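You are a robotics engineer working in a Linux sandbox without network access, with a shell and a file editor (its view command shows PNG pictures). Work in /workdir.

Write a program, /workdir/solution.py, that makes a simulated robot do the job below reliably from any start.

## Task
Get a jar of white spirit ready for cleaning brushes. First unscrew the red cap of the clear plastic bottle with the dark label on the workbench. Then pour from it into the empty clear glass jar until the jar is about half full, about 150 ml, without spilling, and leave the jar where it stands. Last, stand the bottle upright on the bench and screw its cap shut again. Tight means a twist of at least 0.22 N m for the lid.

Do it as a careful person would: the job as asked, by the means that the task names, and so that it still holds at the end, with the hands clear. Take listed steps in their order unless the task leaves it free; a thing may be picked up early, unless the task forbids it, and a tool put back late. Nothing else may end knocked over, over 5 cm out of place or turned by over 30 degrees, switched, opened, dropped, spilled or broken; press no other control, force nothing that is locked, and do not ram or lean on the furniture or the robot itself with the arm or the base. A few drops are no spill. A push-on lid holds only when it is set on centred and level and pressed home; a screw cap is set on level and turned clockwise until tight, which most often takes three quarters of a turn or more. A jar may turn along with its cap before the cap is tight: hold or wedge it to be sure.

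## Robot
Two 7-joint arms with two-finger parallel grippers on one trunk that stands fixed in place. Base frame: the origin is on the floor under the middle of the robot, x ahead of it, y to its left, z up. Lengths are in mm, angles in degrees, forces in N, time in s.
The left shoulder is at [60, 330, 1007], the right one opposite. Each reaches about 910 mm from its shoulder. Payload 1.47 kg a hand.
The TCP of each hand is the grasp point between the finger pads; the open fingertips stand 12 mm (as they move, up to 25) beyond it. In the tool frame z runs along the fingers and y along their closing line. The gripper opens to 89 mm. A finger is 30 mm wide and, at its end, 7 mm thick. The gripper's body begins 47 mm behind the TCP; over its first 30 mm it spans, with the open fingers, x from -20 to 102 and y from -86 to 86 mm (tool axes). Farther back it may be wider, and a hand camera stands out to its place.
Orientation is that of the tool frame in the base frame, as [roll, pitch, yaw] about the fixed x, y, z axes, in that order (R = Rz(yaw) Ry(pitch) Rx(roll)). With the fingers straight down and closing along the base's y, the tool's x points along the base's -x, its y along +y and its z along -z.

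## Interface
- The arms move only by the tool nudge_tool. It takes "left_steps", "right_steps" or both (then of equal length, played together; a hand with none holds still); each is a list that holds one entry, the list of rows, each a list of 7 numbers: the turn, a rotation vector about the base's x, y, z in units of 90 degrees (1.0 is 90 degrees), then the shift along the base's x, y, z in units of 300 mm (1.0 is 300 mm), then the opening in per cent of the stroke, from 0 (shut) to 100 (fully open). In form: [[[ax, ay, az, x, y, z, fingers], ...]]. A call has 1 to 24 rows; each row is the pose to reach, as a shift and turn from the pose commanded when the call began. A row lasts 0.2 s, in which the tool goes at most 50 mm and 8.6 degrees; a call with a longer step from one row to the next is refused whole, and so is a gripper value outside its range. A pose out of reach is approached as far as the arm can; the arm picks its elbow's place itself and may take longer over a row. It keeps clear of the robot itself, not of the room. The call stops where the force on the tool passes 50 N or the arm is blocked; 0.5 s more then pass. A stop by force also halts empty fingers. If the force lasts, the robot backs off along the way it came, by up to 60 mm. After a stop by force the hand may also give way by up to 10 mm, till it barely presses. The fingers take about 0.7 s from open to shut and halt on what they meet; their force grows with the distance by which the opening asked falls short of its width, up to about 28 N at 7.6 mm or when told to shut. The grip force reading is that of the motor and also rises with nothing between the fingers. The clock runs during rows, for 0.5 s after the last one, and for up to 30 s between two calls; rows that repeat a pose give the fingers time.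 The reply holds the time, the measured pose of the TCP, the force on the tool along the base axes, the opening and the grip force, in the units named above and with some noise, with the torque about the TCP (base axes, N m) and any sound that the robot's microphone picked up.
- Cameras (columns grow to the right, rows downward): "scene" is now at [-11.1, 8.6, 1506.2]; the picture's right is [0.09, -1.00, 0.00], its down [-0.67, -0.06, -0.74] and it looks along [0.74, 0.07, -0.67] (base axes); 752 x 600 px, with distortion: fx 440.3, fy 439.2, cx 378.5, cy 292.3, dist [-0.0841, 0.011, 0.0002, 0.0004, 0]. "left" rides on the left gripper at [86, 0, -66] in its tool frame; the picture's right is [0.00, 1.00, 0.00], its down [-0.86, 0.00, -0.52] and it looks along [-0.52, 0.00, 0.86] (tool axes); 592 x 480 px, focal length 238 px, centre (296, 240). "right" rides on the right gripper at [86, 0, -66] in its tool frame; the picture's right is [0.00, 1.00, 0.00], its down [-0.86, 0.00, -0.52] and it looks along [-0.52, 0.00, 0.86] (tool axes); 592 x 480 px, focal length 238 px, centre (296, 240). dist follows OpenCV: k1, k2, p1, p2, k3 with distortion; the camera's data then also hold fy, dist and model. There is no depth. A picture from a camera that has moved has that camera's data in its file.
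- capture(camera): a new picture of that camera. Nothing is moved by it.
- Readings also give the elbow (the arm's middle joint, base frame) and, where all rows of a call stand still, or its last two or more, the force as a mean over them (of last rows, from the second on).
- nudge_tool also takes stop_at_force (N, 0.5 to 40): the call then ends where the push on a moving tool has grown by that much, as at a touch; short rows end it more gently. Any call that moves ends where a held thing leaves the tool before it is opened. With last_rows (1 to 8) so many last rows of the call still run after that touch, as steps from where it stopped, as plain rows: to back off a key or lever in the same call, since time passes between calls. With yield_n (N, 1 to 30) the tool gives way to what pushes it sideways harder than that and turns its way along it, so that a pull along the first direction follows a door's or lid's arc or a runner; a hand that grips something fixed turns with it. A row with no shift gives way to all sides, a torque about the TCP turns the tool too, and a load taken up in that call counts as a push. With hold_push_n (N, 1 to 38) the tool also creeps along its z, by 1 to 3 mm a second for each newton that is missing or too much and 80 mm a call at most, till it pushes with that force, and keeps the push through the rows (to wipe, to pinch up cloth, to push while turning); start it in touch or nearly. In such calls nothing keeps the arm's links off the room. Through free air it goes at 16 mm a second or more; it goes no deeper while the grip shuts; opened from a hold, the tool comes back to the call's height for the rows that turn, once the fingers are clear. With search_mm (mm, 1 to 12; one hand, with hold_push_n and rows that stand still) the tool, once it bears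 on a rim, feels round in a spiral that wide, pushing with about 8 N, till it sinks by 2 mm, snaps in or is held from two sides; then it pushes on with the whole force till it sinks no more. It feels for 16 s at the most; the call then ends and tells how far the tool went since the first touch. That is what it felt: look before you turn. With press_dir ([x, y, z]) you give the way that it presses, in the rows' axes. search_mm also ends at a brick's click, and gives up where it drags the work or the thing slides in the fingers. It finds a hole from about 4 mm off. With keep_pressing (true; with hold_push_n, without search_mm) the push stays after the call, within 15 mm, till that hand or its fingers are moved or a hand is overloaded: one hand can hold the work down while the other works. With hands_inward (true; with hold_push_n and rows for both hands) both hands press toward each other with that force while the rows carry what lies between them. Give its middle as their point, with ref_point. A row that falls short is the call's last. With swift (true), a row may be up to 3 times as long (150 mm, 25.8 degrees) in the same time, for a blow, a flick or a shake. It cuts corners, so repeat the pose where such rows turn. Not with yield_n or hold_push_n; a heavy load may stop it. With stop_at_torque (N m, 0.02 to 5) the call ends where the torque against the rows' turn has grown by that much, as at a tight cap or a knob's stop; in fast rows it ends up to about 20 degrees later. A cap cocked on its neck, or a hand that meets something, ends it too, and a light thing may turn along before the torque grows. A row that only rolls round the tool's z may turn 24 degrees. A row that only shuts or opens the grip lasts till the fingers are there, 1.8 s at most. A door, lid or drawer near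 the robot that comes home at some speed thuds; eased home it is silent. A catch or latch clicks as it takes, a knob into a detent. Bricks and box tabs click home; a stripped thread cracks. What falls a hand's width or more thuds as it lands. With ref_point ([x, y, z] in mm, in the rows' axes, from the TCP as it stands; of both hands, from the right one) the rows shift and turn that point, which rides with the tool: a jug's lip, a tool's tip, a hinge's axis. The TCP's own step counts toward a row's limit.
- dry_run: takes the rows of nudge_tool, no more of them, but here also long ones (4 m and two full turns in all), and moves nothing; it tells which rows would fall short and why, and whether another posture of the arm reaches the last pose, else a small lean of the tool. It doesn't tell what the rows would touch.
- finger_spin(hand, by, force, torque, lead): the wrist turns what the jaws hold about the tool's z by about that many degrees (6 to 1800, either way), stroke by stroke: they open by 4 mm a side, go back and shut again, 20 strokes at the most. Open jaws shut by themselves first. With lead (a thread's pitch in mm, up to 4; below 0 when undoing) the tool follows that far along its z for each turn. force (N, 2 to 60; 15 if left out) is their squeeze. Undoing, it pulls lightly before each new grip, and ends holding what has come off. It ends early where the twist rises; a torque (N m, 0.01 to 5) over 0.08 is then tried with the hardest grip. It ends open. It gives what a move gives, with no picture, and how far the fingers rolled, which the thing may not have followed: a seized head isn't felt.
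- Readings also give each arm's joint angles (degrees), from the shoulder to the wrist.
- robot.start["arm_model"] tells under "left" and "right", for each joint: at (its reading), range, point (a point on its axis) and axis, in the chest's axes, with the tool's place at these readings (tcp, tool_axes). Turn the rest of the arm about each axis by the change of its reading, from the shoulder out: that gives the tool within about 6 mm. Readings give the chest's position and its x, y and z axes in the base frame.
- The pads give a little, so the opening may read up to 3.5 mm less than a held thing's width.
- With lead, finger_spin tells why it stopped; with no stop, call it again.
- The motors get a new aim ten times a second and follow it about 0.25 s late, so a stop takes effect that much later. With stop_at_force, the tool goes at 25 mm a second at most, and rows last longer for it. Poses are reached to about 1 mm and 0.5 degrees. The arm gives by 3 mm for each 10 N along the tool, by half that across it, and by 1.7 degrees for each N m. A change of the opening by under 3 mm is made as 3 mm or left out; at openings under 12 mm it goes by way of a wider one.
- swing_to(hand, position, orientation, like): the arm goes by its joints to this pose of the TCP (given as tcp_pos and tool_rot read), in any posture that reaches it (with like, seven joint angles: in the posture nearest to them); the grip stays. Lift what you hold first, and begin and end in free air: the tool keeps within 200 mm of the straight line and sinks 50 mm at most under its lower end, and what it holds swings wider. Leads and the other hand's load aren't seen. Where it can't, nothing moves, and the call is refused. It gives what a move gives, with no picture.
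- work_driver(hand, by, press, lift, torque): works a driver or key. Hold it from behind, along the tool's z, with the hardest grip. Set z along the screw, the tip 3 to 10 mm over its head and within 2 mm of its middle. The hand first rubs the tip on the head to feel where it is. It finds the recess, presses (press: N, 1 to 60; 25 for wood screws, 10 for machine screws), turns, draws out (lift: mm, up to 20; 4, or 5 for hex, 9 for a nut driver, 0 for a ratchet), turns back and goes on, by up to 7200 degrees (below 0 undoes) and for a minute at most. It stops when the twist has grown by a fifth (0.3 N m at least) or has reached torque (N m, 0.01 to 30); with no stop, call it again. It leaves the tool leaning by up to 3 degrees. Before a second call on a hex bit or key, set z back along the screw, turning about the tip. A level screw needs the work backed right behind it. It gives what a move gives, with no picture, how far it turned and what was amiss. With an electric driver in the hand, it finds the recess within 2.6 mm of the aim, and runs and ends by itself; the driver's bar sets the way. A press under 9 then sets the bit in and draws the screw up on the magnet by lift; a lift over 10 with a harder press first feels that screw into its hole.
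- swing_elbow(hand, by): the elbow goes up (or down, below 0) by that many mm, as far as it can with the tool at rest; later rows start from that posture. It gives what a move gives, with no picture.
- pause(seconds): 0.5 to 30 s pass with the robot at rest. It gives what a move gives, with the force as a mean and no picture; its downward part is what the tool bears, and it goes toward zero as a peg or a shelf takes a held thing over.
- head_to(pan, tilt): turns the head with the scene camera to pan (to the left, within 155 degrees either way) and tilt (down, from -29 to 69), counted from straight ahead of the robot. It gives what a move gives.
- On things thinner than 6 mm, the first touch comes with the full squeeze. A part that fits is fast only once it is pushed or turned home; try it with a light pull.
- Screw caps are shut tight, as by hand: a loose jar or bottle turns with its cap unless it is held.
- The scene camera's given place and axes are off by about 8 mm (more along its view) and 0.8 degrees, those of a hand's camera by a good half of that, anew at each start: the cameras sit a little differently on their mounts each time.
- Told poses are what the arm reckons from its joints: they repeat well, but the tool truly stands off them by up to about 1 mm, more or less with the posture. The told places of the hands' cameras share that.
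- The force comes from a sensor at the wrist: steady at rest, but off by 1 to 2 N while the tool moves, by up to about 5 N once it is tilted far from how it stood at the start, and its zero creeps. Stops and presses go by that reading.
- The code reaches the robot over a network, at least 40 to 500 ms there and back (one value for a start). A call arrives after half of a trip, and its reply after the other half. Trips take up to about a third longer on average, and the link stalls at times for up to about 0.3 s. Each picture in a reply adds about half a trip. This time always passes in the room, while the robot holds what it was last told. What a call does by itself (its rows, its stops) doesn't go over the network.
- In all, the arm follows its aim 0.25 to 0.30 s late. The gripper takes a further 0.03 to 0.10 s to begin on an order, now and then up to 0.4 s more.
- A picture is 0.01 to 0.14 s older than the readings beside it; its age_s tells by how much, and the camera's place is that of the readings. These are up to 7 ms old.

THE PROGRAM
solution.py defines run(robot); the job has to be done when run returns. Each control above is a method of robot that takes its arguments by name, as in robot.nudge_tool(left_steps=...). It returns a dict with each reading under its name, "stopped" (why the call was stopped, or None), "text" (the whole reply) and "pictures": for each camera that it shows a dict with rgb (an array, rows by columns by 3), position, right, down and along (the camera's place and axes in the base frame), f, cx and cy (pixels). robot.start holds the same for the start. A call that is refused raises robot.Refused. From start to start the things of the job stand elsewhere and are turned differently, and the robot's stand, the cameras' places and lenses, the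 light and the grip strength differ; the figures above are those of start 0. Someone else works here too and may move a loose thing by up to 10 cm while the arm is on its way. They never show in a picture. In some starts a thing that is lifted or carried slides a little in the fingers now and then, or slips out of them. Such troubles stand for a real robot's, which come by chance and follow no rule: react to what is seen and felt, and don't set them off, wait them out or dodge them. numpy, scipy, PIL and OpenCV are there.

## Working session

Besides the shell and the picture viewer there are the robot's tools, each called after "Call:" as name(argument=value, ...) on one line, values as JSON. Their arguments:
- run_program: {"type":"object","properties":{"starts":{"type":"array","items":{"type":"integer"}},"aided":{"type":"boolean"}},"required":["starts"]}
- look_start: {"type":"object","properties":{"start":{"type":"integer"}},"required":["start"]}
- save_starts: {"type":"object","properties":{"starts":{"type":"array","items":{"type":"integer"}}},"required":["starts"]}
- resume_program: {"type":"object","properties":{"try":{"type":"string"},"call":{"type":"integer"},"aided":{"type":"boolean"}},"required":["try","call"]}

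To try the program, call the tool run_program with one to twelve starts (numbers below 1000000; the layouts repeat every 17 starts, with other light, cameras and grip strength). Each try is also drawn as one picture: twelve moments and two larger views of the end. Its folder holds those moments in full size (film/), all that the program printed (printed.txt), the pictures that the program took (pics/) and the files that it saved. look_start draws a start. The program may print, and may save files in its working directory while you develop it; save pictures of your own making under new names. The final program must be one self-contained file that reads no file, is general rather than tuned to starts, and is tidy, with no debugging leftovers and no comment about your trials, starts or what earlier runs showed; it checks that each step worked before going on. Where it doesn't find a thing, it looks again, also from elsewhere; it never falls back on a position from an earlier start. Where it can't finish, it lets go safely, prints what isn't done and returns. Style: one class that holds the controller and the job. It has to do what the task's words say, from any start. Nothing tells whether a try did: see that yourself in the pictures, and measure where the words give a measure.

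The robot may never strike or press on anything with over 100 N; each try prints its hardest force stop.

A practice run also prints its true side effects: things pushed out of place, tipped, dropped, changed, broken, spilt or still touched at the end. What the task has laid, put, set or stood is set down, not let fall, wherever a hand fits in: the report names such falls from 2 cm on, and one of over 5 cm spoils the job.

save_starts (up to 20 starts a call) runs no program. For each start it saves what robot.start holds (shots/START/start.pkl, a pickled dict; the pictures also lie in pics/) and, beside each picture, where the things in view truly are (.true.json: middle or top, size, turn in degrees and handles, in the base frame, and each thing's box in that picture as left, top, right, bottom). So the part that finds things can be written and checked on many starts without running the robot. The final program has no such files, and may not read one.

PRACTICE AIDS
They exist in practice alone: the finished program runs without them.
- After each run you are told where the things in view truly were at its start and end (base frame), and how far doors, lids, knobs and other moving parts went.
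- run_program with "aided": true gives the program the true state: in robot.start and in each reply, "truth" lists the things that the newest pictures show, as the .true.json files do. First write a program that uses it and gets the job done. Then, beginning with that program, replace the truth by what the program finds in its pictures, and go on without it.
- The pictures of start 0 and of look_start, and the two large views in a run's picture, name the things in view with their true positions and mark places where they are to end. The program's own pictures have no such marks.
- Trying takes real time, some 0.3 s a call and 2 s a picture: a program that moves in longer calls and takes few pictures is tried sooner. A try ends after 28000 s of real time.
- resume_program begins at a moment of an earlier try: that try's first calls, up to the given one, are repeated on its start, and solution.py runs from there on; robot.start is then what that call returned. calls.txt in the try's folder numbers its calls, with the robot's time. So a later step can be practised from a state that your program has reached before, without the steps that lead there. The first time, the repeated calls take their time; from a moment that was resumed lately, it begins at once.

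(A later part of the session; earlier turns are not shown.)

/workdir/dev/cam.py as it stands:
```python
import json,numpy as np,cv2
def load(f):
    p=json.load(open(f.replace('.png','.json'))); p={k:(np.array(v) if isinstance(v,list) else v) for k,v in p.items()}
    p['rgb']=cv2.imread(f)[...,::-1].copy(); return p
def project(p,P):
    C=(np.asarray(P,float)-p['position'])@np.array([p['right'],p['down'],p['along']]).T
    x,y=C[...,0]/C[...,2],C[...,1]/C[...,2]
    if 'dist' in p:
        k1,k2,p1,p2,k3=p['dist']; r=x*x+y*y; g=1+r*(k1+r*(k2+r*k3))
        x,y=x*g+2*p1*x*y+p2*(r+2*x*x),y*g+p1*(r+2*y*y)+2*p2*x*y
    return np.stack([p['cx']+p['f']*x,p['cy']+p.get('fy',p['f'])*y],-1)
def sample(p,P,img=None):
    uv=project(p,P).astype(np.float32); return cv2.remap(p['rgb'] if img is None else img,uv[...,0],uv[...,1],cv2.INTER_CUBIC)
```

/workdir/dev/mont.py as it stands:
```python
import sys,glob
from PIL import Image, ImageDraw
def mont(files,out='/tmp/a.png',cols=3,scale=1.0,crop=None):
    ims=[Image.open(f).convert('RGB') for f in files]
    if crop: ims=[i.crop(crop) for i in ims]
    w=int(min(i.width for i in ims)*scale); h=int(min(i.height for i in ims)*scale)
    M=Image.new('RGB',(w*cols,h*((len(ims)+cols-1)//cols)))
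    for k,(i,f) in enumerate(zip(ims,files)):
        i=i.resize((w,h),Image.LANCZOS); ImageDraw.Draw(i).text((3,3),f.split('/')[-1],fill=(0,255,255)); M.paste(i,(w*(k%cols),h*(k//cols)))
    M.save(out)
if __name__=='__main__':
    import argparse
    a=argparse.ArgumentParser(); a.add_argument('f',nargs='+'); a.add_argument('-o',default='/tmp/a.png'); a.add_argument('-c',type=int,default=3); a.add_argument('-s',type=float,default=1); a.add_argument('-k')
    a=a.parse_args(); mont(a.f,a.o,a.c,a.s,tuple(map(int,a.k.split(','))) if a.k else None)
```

Call:
resume_program(try="runs/003_start12", call=25, aided=true)

```text
start 12: the program ran to its end; ended at 136 s after 19 calls; force stops 0; side effects: none; picture: runs/005_start12/film.png
truly, at the start (base frame, mm): white spirit bottle middle [587.0, -164.0, 901.0], turned -155.0 degrees; brush jar middle [641.0, 259.0, 834.0], turned -128.0 degrees; lid middle [587.0, -164.0, 1015.0], turned -155.0 degrees
truly, at the end (base frame, mm): white spirit bottle middle [589.0, -164.0, 901.0], turned -155.0 degrees; brush jar middle [641.0, 259.0, 834.0], turned -128.0 degrees; lid middle [589.0, -164.0, 1016.0], turned -9.0 degrees
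'tilt': 0, 'foot_top_z': [1028.0, 1050.0]}
[4.4/2.0] 87.0 nudge_tool right p=[590.1, -165.0, 1035.4] F=[0.3, -0.1, 0.2] mF=None T=[0.02, 0.03, 0.0] w=33.9 ff=28.3 q=[142, -54, -85, 82, -54, 99, -162] stopped in row 4 (right hand): the force on the tool changed by as much as was asked; the commanded pose now lies on the row's line, as far along as the tool got {'stopped in row 4 (right hand)': "the force on the tool changed by as much as was asked; the commanded pose now lies on the row's line, as far along as the tool got"}
[1.8/0.0] {'name': 'lid', 'centre': [591.0, -164.0, 1034.0], 'size': [35.0, 35.0, 22.0], 'yaw': -144.0, 'tilt': 0, 'foot_top_z': [1023.0, 1045.0]}
[95.7/40.3] 127.3 finger_spin right p=[589.2, -164.5, 1031.7] F=[0.1, -0.2, -0.2] mF=[0.28, -0.11, -0.11] T=[0.02, 0.01, 0.01] w=50.3 ff=0.0 q=[140, -44, -93, 86, -44, 90, -3] the twist at the wrist rose to the torque asked for {'fingers rolled': 569.0, 'strokes': 5}
[2.4/0.0] [2.2/0.0] [{'name': 'white spirit bottle', 'centre': [589.0, -164.0, 902.0], 'size': [76.0, 76.0, 243.0], 'yaw': -155.0, 'tilt': 0, 'foot_top_z': [780.0, 1023.0]}, {'name': 'brush jar', 'centre': [641.0, 259.0, 834.0], 'size': [74.0, 74.0, 108.0], 'yaw': -128.0, 'tilt': 0, 'foot_top_z': [780.0, 888.0]}, {'name': 'lid', 'centre': [589.0, -164.0, 1016.0], 'size': [35.0, 35.0, 22.0], 'yaw': -9.0, 'tilt': 0, 'foot_top_z': [1005.0, 1027.0]}]
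[4.1/3.1] 130.4 nudge_tool right p=[589.3, -164.5, 1031.6] F=[0.4, -0.1, 0.0] mF=[0.28, -0.12, -0.12] T=[0.0, 0.05, 0.01] w=88.9 ff=0.0 q=[140, -44, -93, 86, -44, 90, -3]  
[2.5/1.3] 131.7 nudge_tool right p=[589.0, -164.7, 1112.1] F=[0.8, -0.4, -0.3] mF=None T=[0.03, 0.1, -0.01] w=88.9 ff=0.0 q=[148, -41, -94, 70, -42, 102, -6]  
[2.3/1.8] 133.5 nudge_tool left p=[587.6, -164.3, 904.9] F=[-0.3, -0.1, 0.3] mF=[-0.35, -0.12, 0.12] T=[-0.02, 0.1, 0.06] w=88.5 ff=0.0 q=[90, 92, -73, 104, 17, -57, 70]  
[1.8/1.5] 135.0 nudge_tool left p=[510.7, -100.3, 905.4] F=[-0.4, -0.2, 0.1] mF=None T=[-0.05, 0.08, 0.08] w=88.5 ff=0.1 q=[102, 88, -70, 128, 18, -69, 72]  
[2.2/0.0] [{'name': 'white spirit bottle', 'centre': [589.0, -164.0, 901.0], 'size': [76.0, 76.0, 243.0], 'yaw': -155.0, 'tilt': 0, 'foot_top_z': [780.0, 1023.0]}, {'name': 'brush jar', 'centre': [641.0, 259.0, 834.0], 'size': [74.0, 74.0, 108.0], 'yaw': -128.0, 'tilt': 0, 'foot_top_z': [780.0, 888.0]}, {'name': 'lid', 'centre': [589.0, -164.0, 1016.0], 'size': [35.0, 35.0, 22.0], 'yaw': -9.0, 'tilt': 0, 'foot_top_z': [1005.0, 1027.0]}]
```

```bash
cd /workdir; cat runs/005_start12/printed.txt | cut -c1-330
```

```text
[3.0/1.3] 73.2 pause right p=[587.8, -165.4, 1025.3] F=[0.1, 0.0, -0.2] mF=[0.08, -0.1, -0.2] T=[0.0, 0.01, 0.0] w=33.9 ff=27.9 q=[141, -54, -84, 85, -55, 98, -161]  
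[4.1/1.6] 74.8 nudge_tool right p=[588.1, -165.1, 1065.8] F=[0.2, -0.5, -0.3] mF=None T=[0.06, 0.03, -0.01] w=33.9 ff=28.0 q=[144, -52, -84, 78, -53, 102, -163]  
[2.0/0.0] [3.6/1.8] 76.6 nudge_tool left p=[587.3, -164.3, 919.6] F=[-0.4, -0.2, -3.0] mF=None T=[-0.01, 0.11, 0.06] w=74.9 ff=28.6 q=[91, 90, -74, 106, 15, -57, 71]  
[5.6/2.9] 79.5 pause left p=[587.4, -164.4, 919.8] F=[-0.5, -0.2, -3.3] mF=[-0.24, -0.19, -3.12] T=[-0.04, 0.07, 0.09] w=74.9 ff=27.3 q=[91, 90, -74, 106, 15, -57, 71]  
[4.1/1.2] 80.7 nudge_tool left p=[587.4, -164.5, 905.0] F=[-0.5, -0.2, -2.5] mF=None T=[0.0, 0.13, 0.09] w=74.9 ff=28.0 q=[90, 92, -73, 104, 17, -57, 70]  
[5.5/2.8] 83.5 pause left p=[587.3, -164.6, 905.0] F=[-0.4, -0.1, -3.0] mF=[-0.25, -0.17, -2.89] T=[-0.01, 0.11, 0.07] w=74.9 ff=27.7 q=[90, 92, -73, 104, 17, -57, 70]  
[3.5/1.5] 85.0 nudge_tool right p=[590.1, -164.6, 1040.4] F=[0.2, -0.2, -0.2] mF=None T=[0.04, 0.03, 0.0] w=33.9 ff=28.0 q=[142, -53, -84, 82, -54, 99, -162]  
[2.7/0.0] {'name': 'lid', 'centre': [591.0, -163.0, 1039.0], 'size': [35.0, 35.0, 22.0], 'yaw': -144.0, 'tilt': 0, 'foot_top_z': [1028.0, 1050.0]}
[4.4/2.0] 87.0 nudge_tool right p=[590.1, -165.0, 1035.4] F=[0.3, -0.1, 0.2] mF=None T=[0.02, 0.03, 0.0] w=33.9 ff=28.3 q=[142, -54, -85, 82, -54, 99, -162] stopped in row 4 (right hand): the force on the tool changed by as much as was asked; the commanded pose now lies on the row's line, as far along as the tool got {'stopped i
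[1.8/0.0] {'name': 'lid', 'centre': [591.0, -164.0, 1034.0], 'size': [35.0, 35.0, 22.0], 'yaw': -144.0, 'tilt': 0, 'foot_top_z': [1023.0, 1045.0]}
[95.7/40.3] 127.3 finger_spin right p=[589.2, -164.5, 1031.7] F=[0.1, -0.2, -0.2] mF=[0.28, -0.11, -0.11] T=[0.02, 0.01, 0.01] w=50.3 ff=0.0 q=[140, -44, -93, 86, -44, 90, -3] the twist at the wrist rose to the torque asked for {'fingers rolled': 569.0, 'strokes': 5}
[2.4/0.0] [2.2/0.0] [{'name': 'white spirit bottle', 'centre': [589.0, -164.0, 902.0], 'size': [76.0, 76.0, 243.0], 'yaw': -155.0, 'tilt': 0, 'foot_top_z': [780.0, 1023.0]}, {'name': 'brush jar', 'centre': [641.0, 259.0, 834.0], 'size': [74.0, 74.0, 108.0], 'yaw': -128.0, 'tilt': 0, 'foot_top_z': [780.0, 888.0]}, {'name': 'lid',
[4.1/3.1] 130.4 nudge_tool right p=[589.3, -164.5, 1031.6] F=[0.4, -0.1, 0.0] mF=[0.28, -0.12, -0.12] T=[0.0, 0.05, 0.01] w=88.9 ff=0.0 q=[140, -44, -93, 86, -44, 90, -3]  
[2.5/1.3] 131.7 nudge_tool right p=[589.0, -164.7, 1112.1] F=[0.8, -0.4, -0.3] mF=None T=[0.03, 0.1, -0.01] w=88.9 ff=0.0 q=[148, -41, -94, 70, -42, 102, -6]  
[2.3/1.8] 133.5 nudge_tool left p=[587.6, -164.3, 904.9] F=[-0.3, -0.1, 0.3] mF=[-0.35, -0.12, 0.12] T=[-0.02, 0.1, 0.06] w=88.5 ff=0.0 q=[90, 92, -73, 104, 17, -57, 70]  
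[1.8/1.5] 135.0 nudge_tool left p=[510.7, -100.3, 905.4] F=[-0.4, -0.2, 0.1] mF=None T=[-0.05, 0.08, 0.08] w=88.5 ff=0.1 q=[102, 88, -70, 128, 18, -69, 72]  
[2.2/0.0] [{'name': 'white spirit bottle', 'centre': [589.0, -164.0, 901.0], 'size': [76.0, 76.0, 243.0], 'yaw': -155.0, 'tilt': 0, 'foot_top_z': [780.0, 1023.0]}, {'name': 'brush jar', 'centre': [641.0, 259.0, 834.0], 'size': [74.0, 74.0, 108.0], 'yaw': -128.0, 'tilt': 0, 'foot_top_z': [780.0, 888.0]}, {'name': 'lid', 'centre':
```

```bash
cd /workdir; python3 dev/mont.py shots/{0,1,3,7,8,13}/pics/000_left.png shots/{0,1,3,7,8,13}/pics/000_right.png -c 3 -s 1.0; python3 - <<'EOF'
from PIL import Image
a=Image.open('/workdir/runs/003_start12/pics/004_left.png'); b=Image.open('/workdir/runs/003_start12/pics/018_right.png')
M=Image.new('RGB',(1760,960))
M.paste(a.crop((0,260,220,480)).resize((880,880),Image.LANCZOS).point(lambda v:min(255,int(255*(v/255)**.6))),(0,0))
M.paste(b.crop((20,240,240,460)).resize((880,880),Image.LANCZOS).point(lambda v:min(255,int(255*(v/255)**.6))),(880,0))
M.save('/tmp/b.png')
EOF
```

```text
(no output)
```

View /tmp/a.png

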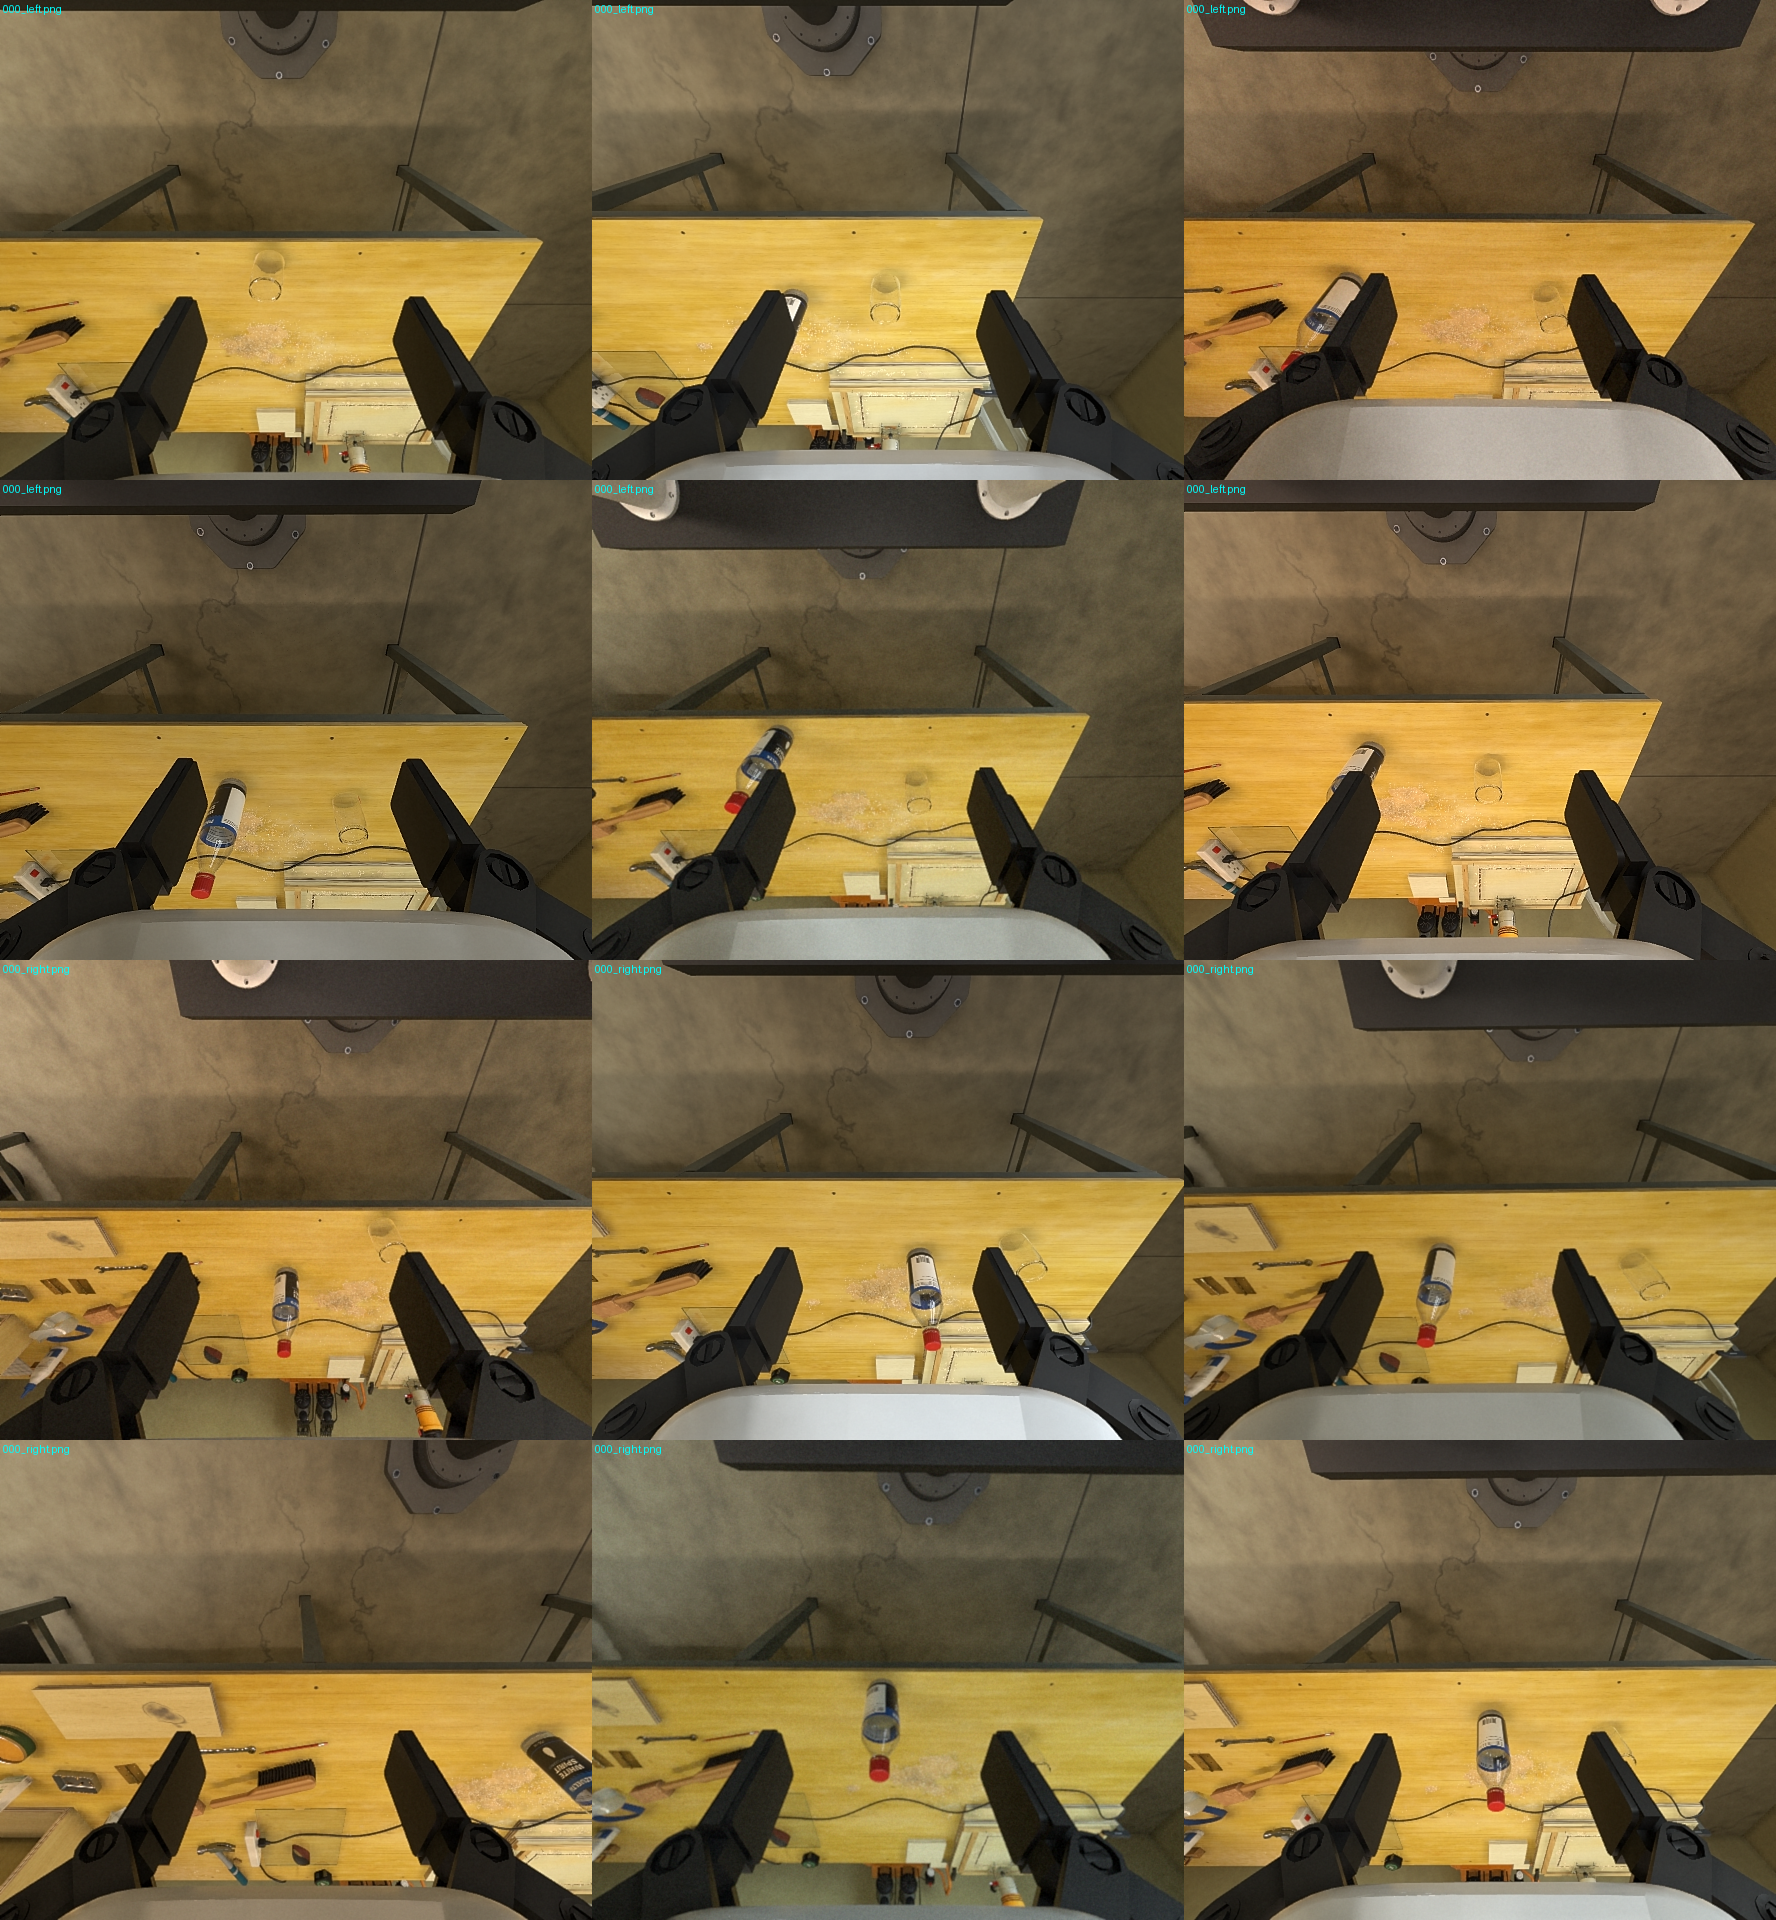

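View /tmp/b.png

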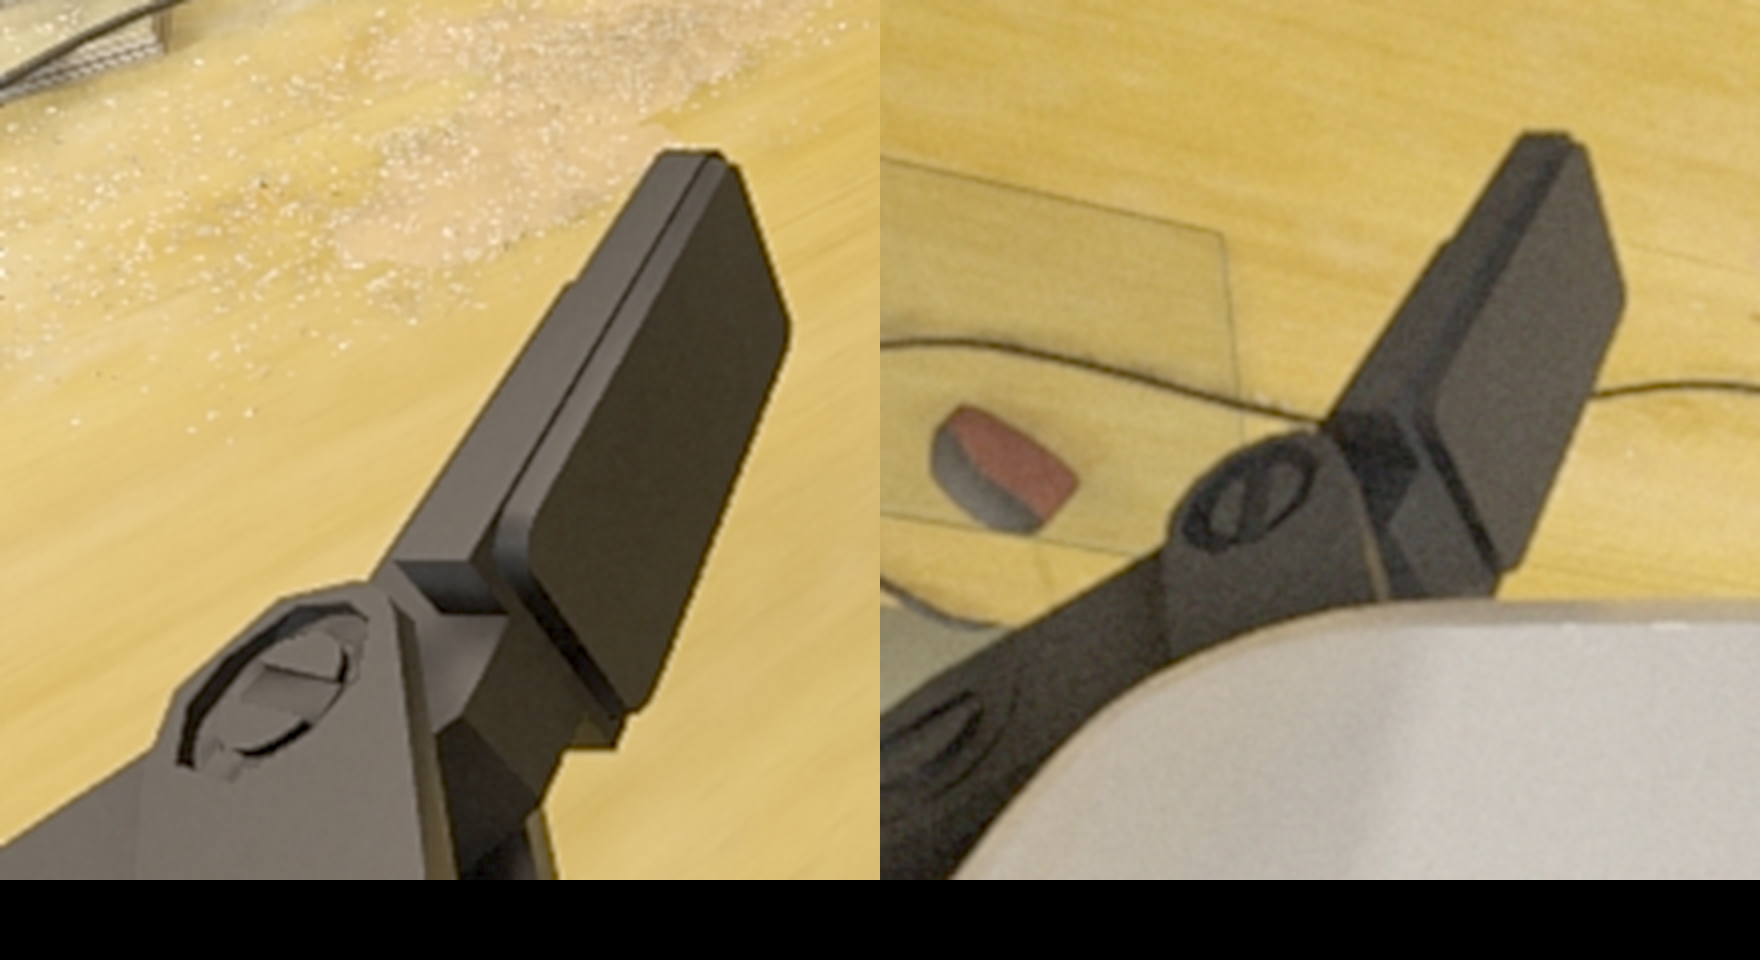

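Call:
save_starts(starts=[100,101,102,103,104,105,106,107,108,109,110,111,112,113,114,115,116,117,118,119])

```text
shots/100: start.pkl, pics/000_scene.true.json, pics/000_right.true.json, pics/000_left.true.json
shots/101: start.pkl, pics/000_scene.true.json, pics/000_right.true.json, pics/000_left.true.json
shots/102: start.pkl, pics/000_scene.true.json, pics/000_right.true.json, pics/000_left.true.json
shots/103: start.pkl, pics/000_scene.true.json, pics/000_right.true.json, pics/000_left.true.json
shots/104: start.pkl, pics/000_scene.true.json, pics/000_right.true.json, pics/000_left.true.json
shots/105: start.pkl, pics/000_scene.true.json, pics/000_right.true.json, pics/000_left.true.json
shots/106: start.pkl, pics/000_scene.true.json, pics/000_right.true.json, pics/000_left.true.json
shots/107: start.pkl, pics/000_scene.true.json, pics/000_right.true.json, pics/000_left.true.json
shots/108: start.pkl, pics/000_scene.true.json, pics/000_right.true.json, pics/000_left.true.json
shots/109: start.pkl, pics/000_scene.true.json, pics/000_right.true.json, pics/000_left.true.json
shots/110: start.pkl, pics/000_scene.true.json, pics/000_right.true.json, pics/000_left.true.json
shots/111: start.pkl, pics/000_scene.true.json, pics/000_right.true.json, pics/000_left.true.json
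shots/112: start.pkl, pics/000_scene.true.json, pics/000_right.true.json, pics/000_left.true.json
shots/113: start.pkl, pics/000_scene.true.json, pics/000_right.true.json, pics/000_left.true.json
shots/114: start.pkl, pics/000_scene.true.json, pics/000_right.true.json, pics/000_left.true.json
shots/115: start.pkl, pics/000_scene.true.json, pics/000_right.true.json, pics/000_left.true.json
shots/116: start.pkl, pics/000_scene.true.json, pics/000_right.true.json, pics/000_left.true.json
shots/117: start.pkl, pics/000_scene.true.json, pics/000_right.true.json, pics/000_left.true.json
shots/118: start.pkl, pics/000_scene.true.json, pics/000_right.true.json, pics/000_left.true.json
shots/119: start.pkl, pics/000_scene.true.json, pics/000_right.true.json, pics/000_left.true.json
```

Call:
save_starts(starts=[120,121,122,123,124,125,126,127,128,129,130,131,132,133,134,135,136,137,138,139])

```text
shots/120: start.pkl, pics/000_scene.true.json, pics/000_right.true.json, pics/000_left.true.json
shots/121: start.pkl, pics/000_scene.true.json, pics/000_right.true.json, pics/000_left.true.json
shots/122: start.pkl, pics/000_scene.true.json, pics/000_right.true.json, pics/000_left.true.json
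shots/123: start.pkl, pics/000_scene.true.json, pics/000_right.true.json, pics/000_left.true.json
shots/124: start.pkl, pics/000_scene.true.json, pics/000_right.true.json, pics/000_left.true.json
shots/125: start.pkl, pics/000_scene.true.json, pics/000_right.true.json, pics/000_left.true.json
shots/126: start.pkl, pics/000_scene.true.json, pics/000_right.true.json, pics/000_left.true.json
shots/127: start.pkl, pics/000_scene.true.json, pics/000_right.true.json, pics/000_left.true.json
shots/128: start.pkl, pics/000_scene.true.json, pics/000_right.true.json, pics/000_left.true.json
shots/129: start.pkl, pics/000_scene.true.json, pics/000_right.true.json, pics/000_left.true.json
shots/130: start.pkl, pics/000_scene.true.json, pics/000_right.true.json, pics/000_left.true.json
shots/131: start.pkl, pics/000_scene.true.json, pics/000_right.true.json, pics/000_left.true.json
shots/132: start.pkl, pics/000_scene.true.json, pics/000_right.true.json, pics/000_left.true.json
shots/133: start.pkl, pics/000_scene.true.json, pics/000_right.true.json, pics/000_left.true.json
shots/134: start.pkl, pics/000_scene.true.json, pics/000_right.true.json, pics/000_left.true.json
shots/135: start.pkl, pics/000_scene.true.json, pics/000_right.true.json, pics/000_left.true.json
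shots/136: start.pkl, pics/000_scene.true.json, pics/000_right.true.json, pics/000_left.true.json
shots/137: start.pkl, pics/000_scene.true.json, pics/000_right.true.json, pics/000_left.true.json
shots/138: start.pkl, pics/000_scene.true.json, pics/000_right.true.json, pics/000_left.true.json
shots/139: start.pkl, pics/000_scene.true.json, pics/000_right.true.json, pics/000_left.true.json
```

```bash
cd /workdir; for i in 100 101 102 103 119 136; do echo $i; cat shots/$i/pics/000_scene.true.json | tr -d '\n ' | cut -c1-330; echo; done
cat > dev/fing.py <<'EOF'
import numpy as np, pickle, glob, cv2
from scipy.spatial.transform import Rotation as Rot
from scipy.optimize import least_squares
from scipy.ndimage import map_coordinates
def tool_cam(st,h):
    p=st['pictures'][h]; R=Rot.from_euler('xyz',st[h+'_tool_rot'],degrees=True).as_matrix()
    return R.T@(p['position']-st[h+'_tcp_pos']), np.array([p['right'],p['down'],p['along']])@R
def edges(m):
    # (a, b, n) outline pieces of the +y finger, clockwise
    w,yi,yo,zt,yo2,w2,zt2=m
    return [((w,yo2,-18),(w,yo2,-6),8),((w,yo,2),(w,yo,10),6),((w,yo-1.5,zt),(w,yi+3,zt),4),((11,yi,zt2),(-10,yi,zt2),10),((-w2,yi,8),(-w2,yi,-20),12)]
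def outline(m):
    P=[];D=[]
    for a,b,n in edges(m):
        a,b=np.array(a,float),np.array(b,float); P+=[a+(b-a)*t for t in np.linspace(0,1,n)]; D+=[(b-a)/np.linalg.norm(b-a)]*n
    P,D=np.array(P),np.array(D); M=np.array([1,-1,1]); return np.vstack([P,P*M]),np.vstack([D,-D*M])
def proj(P,c,A,f=237.9):
    C=(P-c)@A.T; return C[...,:2]/C[...,2:]*f+[296,240]
def normals(P,D,c,A):
    t=proj(P+D*.1,c,A)-proj(P,c,A); t/=np.linalg.norm(t,axis=-1,keepdims=True); return np.stack([-t[:,1],t[:,0]],-1)
def fit(rgb,c,A,m):
    g=cv2.GaussianBlur(rgb[...,0].astype(np.float32),(0,0),.7)
    P,D=outline(m); N=normals(P,D,c,A)
    at=lambda uv:map_coordinates(g,[uv[...,1],uv[...,0]],order=1,mode='nearest')
    s=np.arange(-15,15.1,1.5); T=np.stack(np.meshgrid(s,s,s),-1).reshape(-1,3)
    uv=proj(P-T[:,None],c,A); o,i=at(uv+2.5*N),at(uv-2.5*N)
    sc=((o-i)/(o+i+20)).mean(1); t=T[sc.argmax()]
    for it in range(2):
        uv=proj(P-t,c,A); k=np.arange(-4,4.01,.25); pr=at(uv[:,None]+k[:,None]*N[:,None]); d=np.clip(np.gradient(pr,axis=1),0,None)**2
        good=pr[:,-1]>pr[:,0]*1.5+25; E=uv+((d*k).sum(1)/(d.sum(1)+1e-6))[:,None]*N
        r=least_squares(lambda t:((proj(P-t,c,A)-E)*N).sum(1)[good],t,loss='soft_l1',f_scale=.5); t=r.x
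    return t,E,N,good,r.fun,sc.max()
if __name__=='__main__':
    np.set_printoptions(precision=2,suppress=True,linewidth=200)
    S=[pickle.load(open(f,'rb')) for f in sorted(glob.glob('shots/*/start.pkl'))]
    cs=[tool_cam(s,h) for s in S for h in ('left','right')]
    print(np.mean([c[0] for c in cs],0),np.std([c[0] for c in cs],0),np.mean([c[1] for c in cs],0).round(4).tolist())
    c=np.mean([c[0] for c in cs],0); A=np.mean([c[1] for c in cs],0)
    ims=[s['pictures'][h]['rgb'] for s in S for h in ('left','right')]
    m=np.array([15,44.4,51.5,12,52.5,15,12.])
    for rep in range(3):
        F=[fit(i,c,A,m) for i in ims]; T=np.array([f[0] for f in F])
        print('mean',T.mean(0),'sd',T.std(0),'max',abs(T).max(0),'rms',np.percentile([np.std(f[4]) for f in F],[5,50,95,100]),'good',min(f[3].sum() for f in F),'sc',min(f[5] for f in F))
        T0=T-T.mean(0)
        def res(m):
            P,_=outline(m); return np.concatenate([((proj(P-t,c,A)-f[1])*f[2]).sum(1)[f[3]] for t,f in zip(T0,F)]+[(m-m0)*3])
        m0=np.array([15,44.4,51.5,12,52.5,15,12.]); m=least_squares(res,m,loss='soft_l1',f_scale=.5).x; print(m)
    P,_=outline(m); print(np.nanmean([np.where(f[3],((proj(P-t,c,A)-f[1])*f[2]).sum(1),np.nan) for t,f in zip(T0,F)],0).reshape(2,-1))
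EOF
python3 dev/fing.py
```

```text
100
{"time_s":0.0,"things":[{"name":"whitespiritbottle","centre":[680.0,-238.0,901.0],"size":[76.0,76.0,243.0],"yaw":158.0,"tilt":0,"foot_top_z":[780.0,1023.0],"box":[476,271,520,351]},{"name":"brushjar","centre":[552.0,-50.0,834.0],"size":[74.0,74.0,108.0],"yaw":-59.0,"tilt":0,"foot_top_z":[780.0,888.0],"box":[403,335,438,389]},{"n

101
{"time_s":0.0,"things":[{"name":"whitespiritbottle","centre":[655.0,-219.0,901.0],"size":[76.0,76.0,243.0],"yaw":-85.0,"tilt":0,"foot_top_z":[780.0,1023.0],"box":[480,323,527,410]},{"name":"brushjar","centre":[621.0,-13.0,834.0],"size":[74.0,74.0,108.0],"yaw":105.0,"tilt":0,"foot_top_z":[780.0,888.0],"box":[391,359,426,416]},{"n

102
{"time_s":0.0,"things":[{"name":"whitespiritbottle","centre":[841.0,-271.0,901.0],"size":[76.0,76.0,243.0],"yaw":-157.0,"tilt":0,"foot_top_z":[780.0,1023.0],"box":[425,304,453,371]},{"name":"brushjar","centre":[646.0,0.0,834.0],"size":[74.0,74.0,108.0],"yaw":-163.0,"tilt":0,"foot_top_z":[780.0,888.0],"box":[338,380,368,429]}]}

103
{"time_s":0.0,"things":[{"name":"whitespiritbottle","centre":[780.0,-5.0,901.0],"size":[76.0,76.0,243.0],"yaw":148.0,"tilt":0,"foot_top_z":[780.0,1023.0],"box":[422,183,457,258]},{"name":"brushjar","centre":[725.0,244.0,834.0],"size":[74.0,74.0,108.0],"yaw":-122.0,"tilt":0,"foot_top_z":[780.0,888.0],"box":[330,218,359,259]}]}

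119
{"time_s":0.0,"things":[{"name":"whitespiritbottle","centre":[841.0,-271.0,901.0],"size":[76.0,76.0,243.0],"yaw":-157.0,"tilt":0,"foot_top_z":[780.0,1023.0],"box":[422,202,458,286]},{"name":"brushjar","centre":[646.0,0.0,834.0],"size":[74.0,74.0,108.0],"yaw":-163.0,"tilt":0,"foot_top_z":[780.0,888.0],"box":[315,296,352,353]}]}

136
{"time_s":0.0,"things":[{"name":"whitespiritbottle","centre":[841.0,-271.0,901.0],"size":[76.0,76.0,243.0],"yaw":-157.0,"tilt":0,"foot_top_z":[780.0,1023.0],"box":[370,169,401,251]},{"name":"brushjar","centre":[646.0,0.0,834.0],"size":[74.0,74.0,108.0],"yaw":-163.0,"tilt":0,"foot_top_z":[780.0,888.0],"box":[272,270,311,325]}]}

[ 86.44   0.04 -65.81] [0.82 0.81 0.61] [[0.0002, 1.0, 0.0001], [-0.856, 0.0002, -0.517], [-0.517, -0.0, 0.856]]
mean [-0.93  0.42  1.13] sd [3.54 2.83 5.23] max [10.93  7.56 11.65] rms [0.34 0.53 0.8  1.21] good 67 sc 0.424321
[14.99 43.73 52.19 11.53 53.24 12.45  9.98]
mean [-0.03  0.42  0.07] sd [3.54 2.82 5.19] max [10.03  7.54 12.13] rms [0.22 0.46 0.76 1.1 ] good 68 sc 0.43322864
[15.01 44.21 52.17 11.46 53.2  13.55 10.82]
mean [-0.04  0.42  0.05] sd [3.56 2.84 5.23] max [10.09  7.6  12.25] rms [0.23 0.48 0.76 1.14] good 68 sc 0.43345585
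[14.65 44.31 52.44 11.87 53.47 13.79 11.01]
[[ 0.76  0.8   0.88  0.92  0.97  0.97  0.99  1.1   0.86  0.88  0.88  0.88  0.88  0.93 -0.05 -0.05 -0.03  0.01 -0.91 -0.9  -0.87 -0.86 -0.85 -0.84 -0.82 -0.81 -0.8  -0.78 -0.72 -0.77 -0.76 -0.76
  -0.8  -0.81 -0.82 -0.84 -0.9  -0.91 -0.9  -0.96]
 [-1.   -0.94 -0.91 -0.97 -0.87 -0.88 -0.91 -0.82 -1.12 -1.12 -1.07 -1.01 -1.03 -0.91  0.    0.05  0.03  0.04  1.    1.05  1.04  1.03  1.04  1.02  0.98  0.99  1.03  1.03  1.08  1.    1.    1.01
   1.    1.    0.94  0.98  1.01  0.98  0.95  1.  ]]
```

```bash
cd /workdir; cat > dev/jarview.py <<'EOF'
import sys; sys.path.insert(0,'dev')
from cam import *
import pickle,glob
def truth(i):
    T={}
    for f in glob.glob(f'shots/{i}/pics/*.true.json'):
        for t in json.load(open(f))['things']: T[t['name']]=np.array(t['centre'])
    return T
if __name__=='__main__':
    rows=[]
    for ids in (range(0,14),range(100,114),range(120,134)):
      for c in ('scene','left','right'):
        row=[]
        for i in ids:
            p=pickle.load(open(f'shots/{i}/start.pkl','rb'))['pictures'][c]; J=truth(i)['brush jar']; J[2]=885
            d=J-p['position']; d[2]=0; d/=np.linalg.norm(d); s=np.cross(d,[0,0,1])
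            H,S=np.meshgrid(np.arange(65,-115,-1.),np.arange(-65,65,1.),indexing='ij')
            row.append(sample(p,J+S[...,None]*s+H[...,None]*d))
        rows.append(np.hstack(row))
    cv2.imwrite('/tmp/a.png',np.vstack(rows)[...,::-1])
    for f in sorted(glob.glob('runs/003_start12/pics/0*left.json')): print(json.load(open(f))['position'])
EOF
python3 dev/jarview.py; python3 - <<'EOF'
import sys; sys.path.insert(0,'/workdir/dev')
from jarview import *
for i in list(range(0,17,2))+list(range(100,140,4)):
    st=pickle.load(open(f'shots/{i}/start.pkl','rb')); o=[]
    for c,p in st['pictures'].items():
        B=truth(i)['white spirit bottle']; B[2]=1015; u,v=project(p,B).astype(int); w=p['rgb'][max(0,v-14):v+14,max(0,u-14):u+14].reshape(-1,3).astype(int)
        m=w[:,0]>2*w[:,1]+10
        o.append((np.median(w[m],0).astype(int).tolist(),int(m.sum())) if m.sum()>10 else None)
    print(i,o)
EOF
```

```text
[294.4, 91.5, 1288.0]
[452.3, -51.3, 1091.6]
[453.0, -51.0, 991.5]
[498.8, -90.2, 991.6]
[536.9, -122.0, 991.5]
[537.5, -122.7, 992.0]
0 [([182, 56, 31], 231), ([146, 43, 23], 193), None]
2 [([125, 39, 21], 173), ([140, 45, 25], 319), ([127, 38, 22], 196)]
4 [([147, 47, 27], 160), ([143, 45, 28], 242), ([147, 49, 29], 215)]
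6 [([151, 44, 23], 187), ([149, 50, 32], 278), ([139, 43, 25], 250)]
8 [([141, 47, 25], 120), ([135, 41, 27], 374), ([126, 38, 23], 321)]
10 [([152, 44, 22], 247), ([136, 40, 28], 349), ([143, 51, 33], 55)]
12 [([128, 40, 20], 221), ([166, 42, 28], 264), ([126, 35, 20], 496)]
14 [([144, 42, 31], 247), ([152, 42, 23], 522), ([144, 36, 22], 511)]
16 [([144, 44, 26], 226), ([114, 33, 19], 346), None]
100 [([154, 46, 22], 252), ([124, 38, 20], 307), None]
104 [([146, 46, 29], 191), ([113, 32, 21], 259), None]
108 [([161, 48, 29], 211), ([162, 50, 38], 294), ([144, 42, 28], 344)]
112 [([139, 43, 21], 203), ([134, 44, 22], 217), None]
116 [([132, 44, 25], 95), ([132, 38, 20], 338), ([152, 41, 26], 456)]
120 [([147, 42, 25], 169), ([157, 51, 33], 295), ([149, 47, 29], 214)]
124 [([135, 44, 22], 248), ([117, 36, 21], 508), ([129, 38, 23], 243)]
128 [([153, 48, 26], 206), ([182, 60, 40], 280), None]
132 [([124, 36, 20], 158), ([127, 38, 20], 353), None]
136 [([145, 43, 25], 204), ([114, 38, 22], 318), None]
```

View /tmp/a.png

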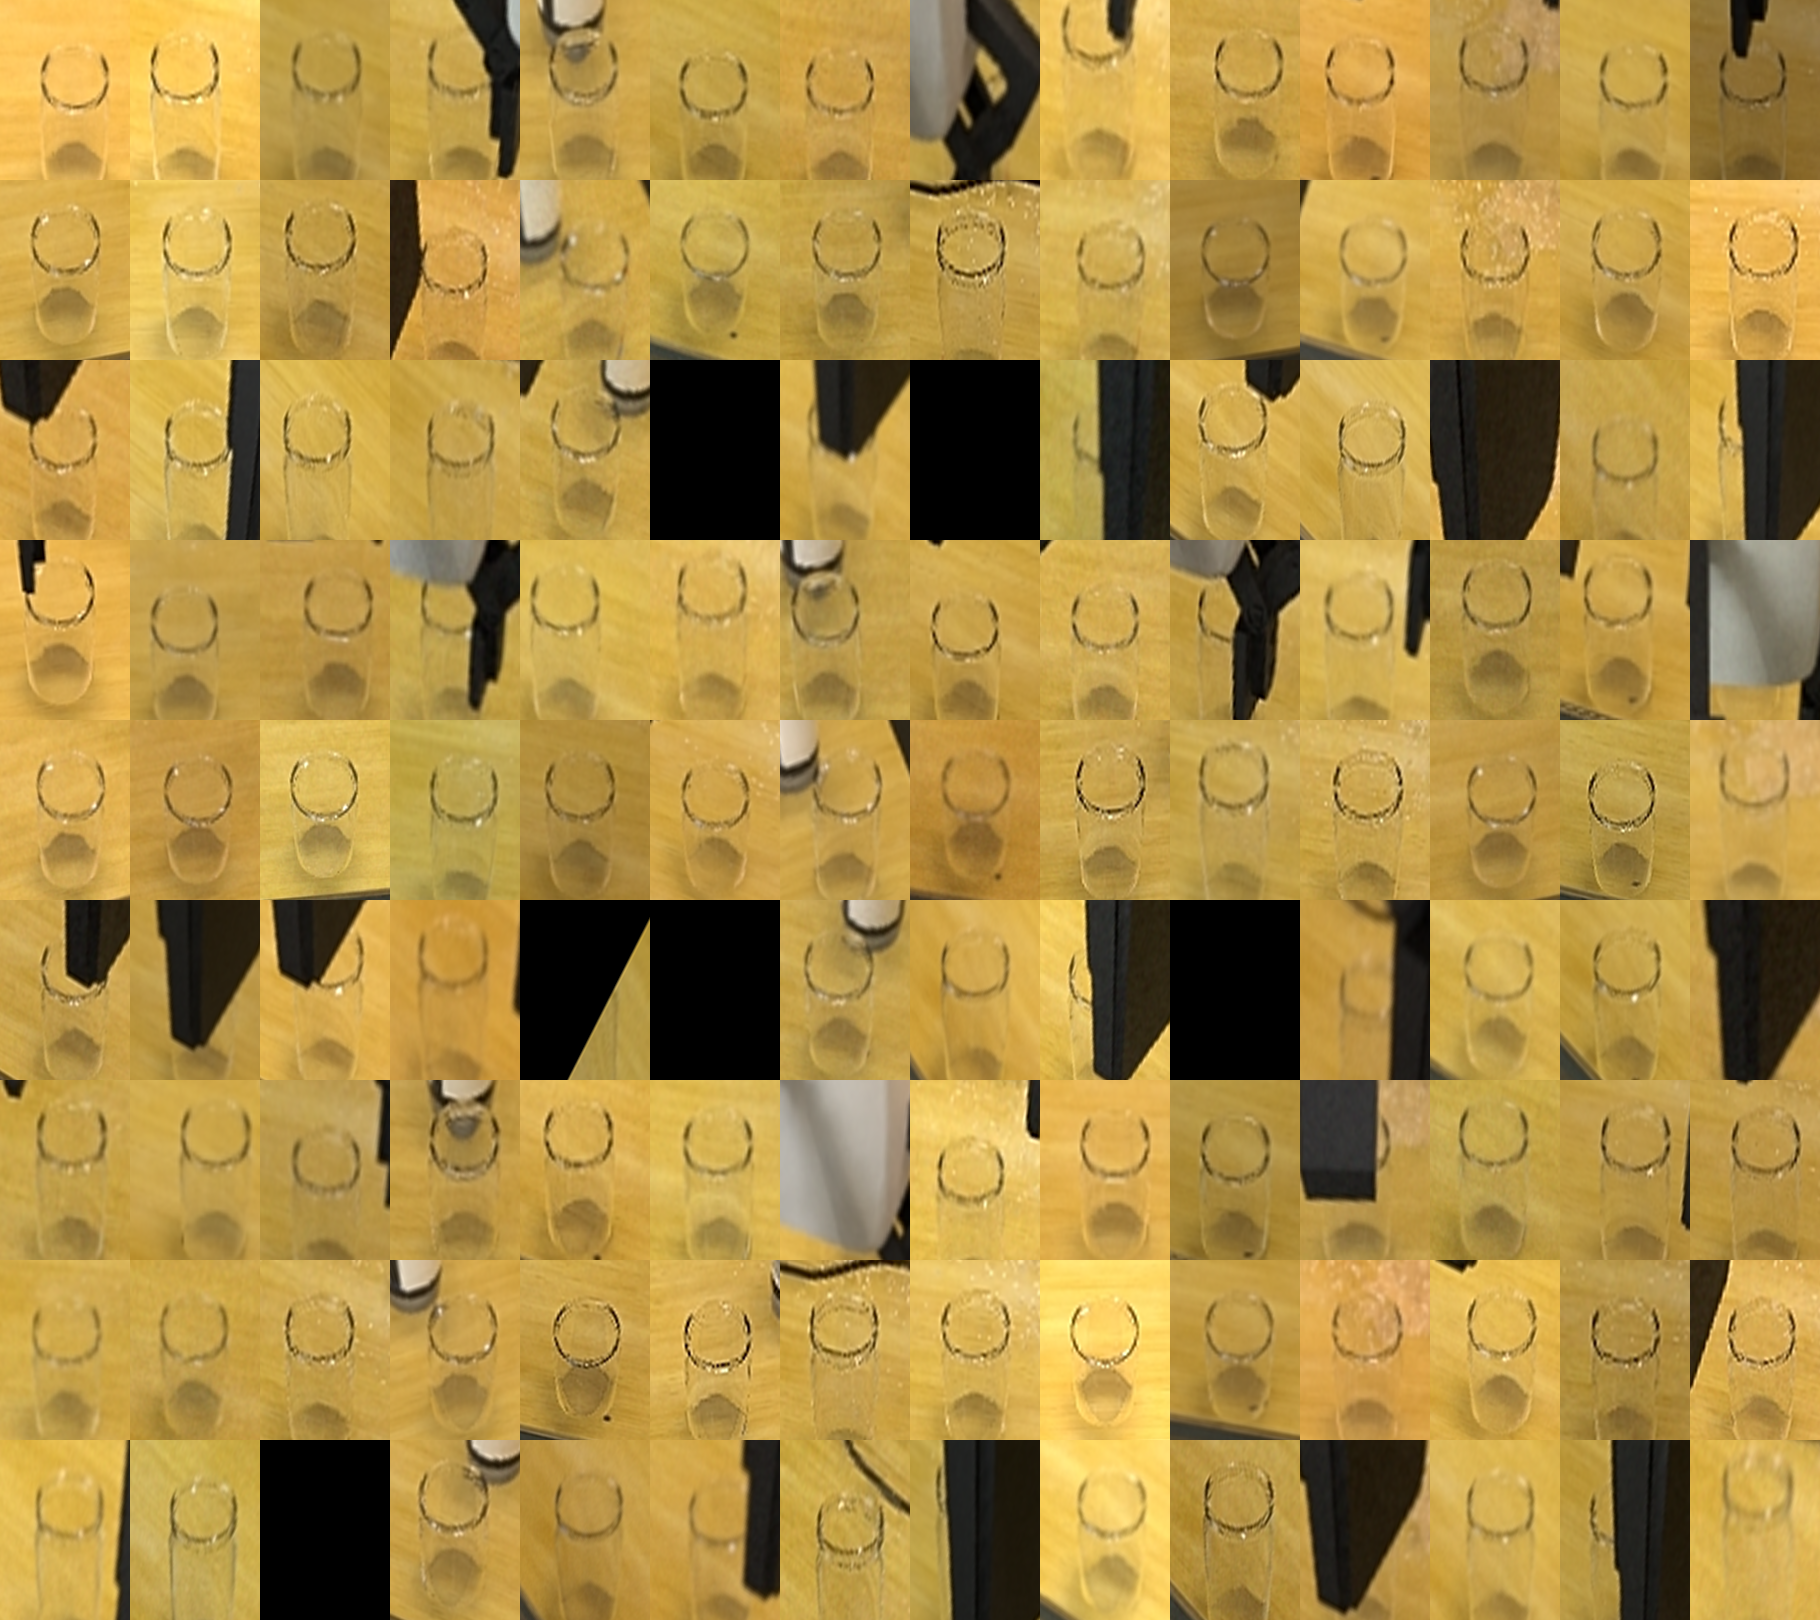

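```bash
cd /workdir; ls runs/005_start12/pics/*.png | xargs -n1 basename | tr '\n' ' '; python3 - <<'EOF'
import sys,glob; sys.path.insert(0,'dev')
from cam import *
T=[]
fs=sorted(glob.glob('runs/005_start12/pics/*left.png'))
for f,B in [('runs/003_start12/pics/007_left.png',[587,-164,780.]),(fs[-1],[589,-164,780.])]:
    p=load(f); B=np.array(B)
    d=B-p['position']; d[2]=0; d/=np.linalg.norm(d); s=np.cross(d,[0,0,1])
    H,S=np.meshgrid(np.arange(260,200,-.1),np.arange(-30,30,.1),indexing='ij')
    t=sample(p,B+S[...,None]*s+H[...,None]*np.array([0,0,1])).copy()
    for h in range(200,260,5):
        cv2.line(t,(0,(260-h)*10),(25,(260-h)*10),(0,255,255),1); cv2.putText(t,str(h),(26,(260-h)*10+4),0,.4,(0,255,255))
    T.append(t)
T.append(T[0]*0)
R=[cv2.resize(load(f)['rgb'][190:390,190:390],(450,450),interpolation=cv2.INTER_CUBIC) for f in sorted(glob.glob('runs/005_start12/pics/*right.png'))]
cv2.imwrite('/tmp/a.png',np.vstack([np.hstack(T),np.hstack(R)])[...,::-1])
EOF
```

```text
035_right.png 043_right.png 045_right.png 048_right.png 049_left.png 055_left.png 
```

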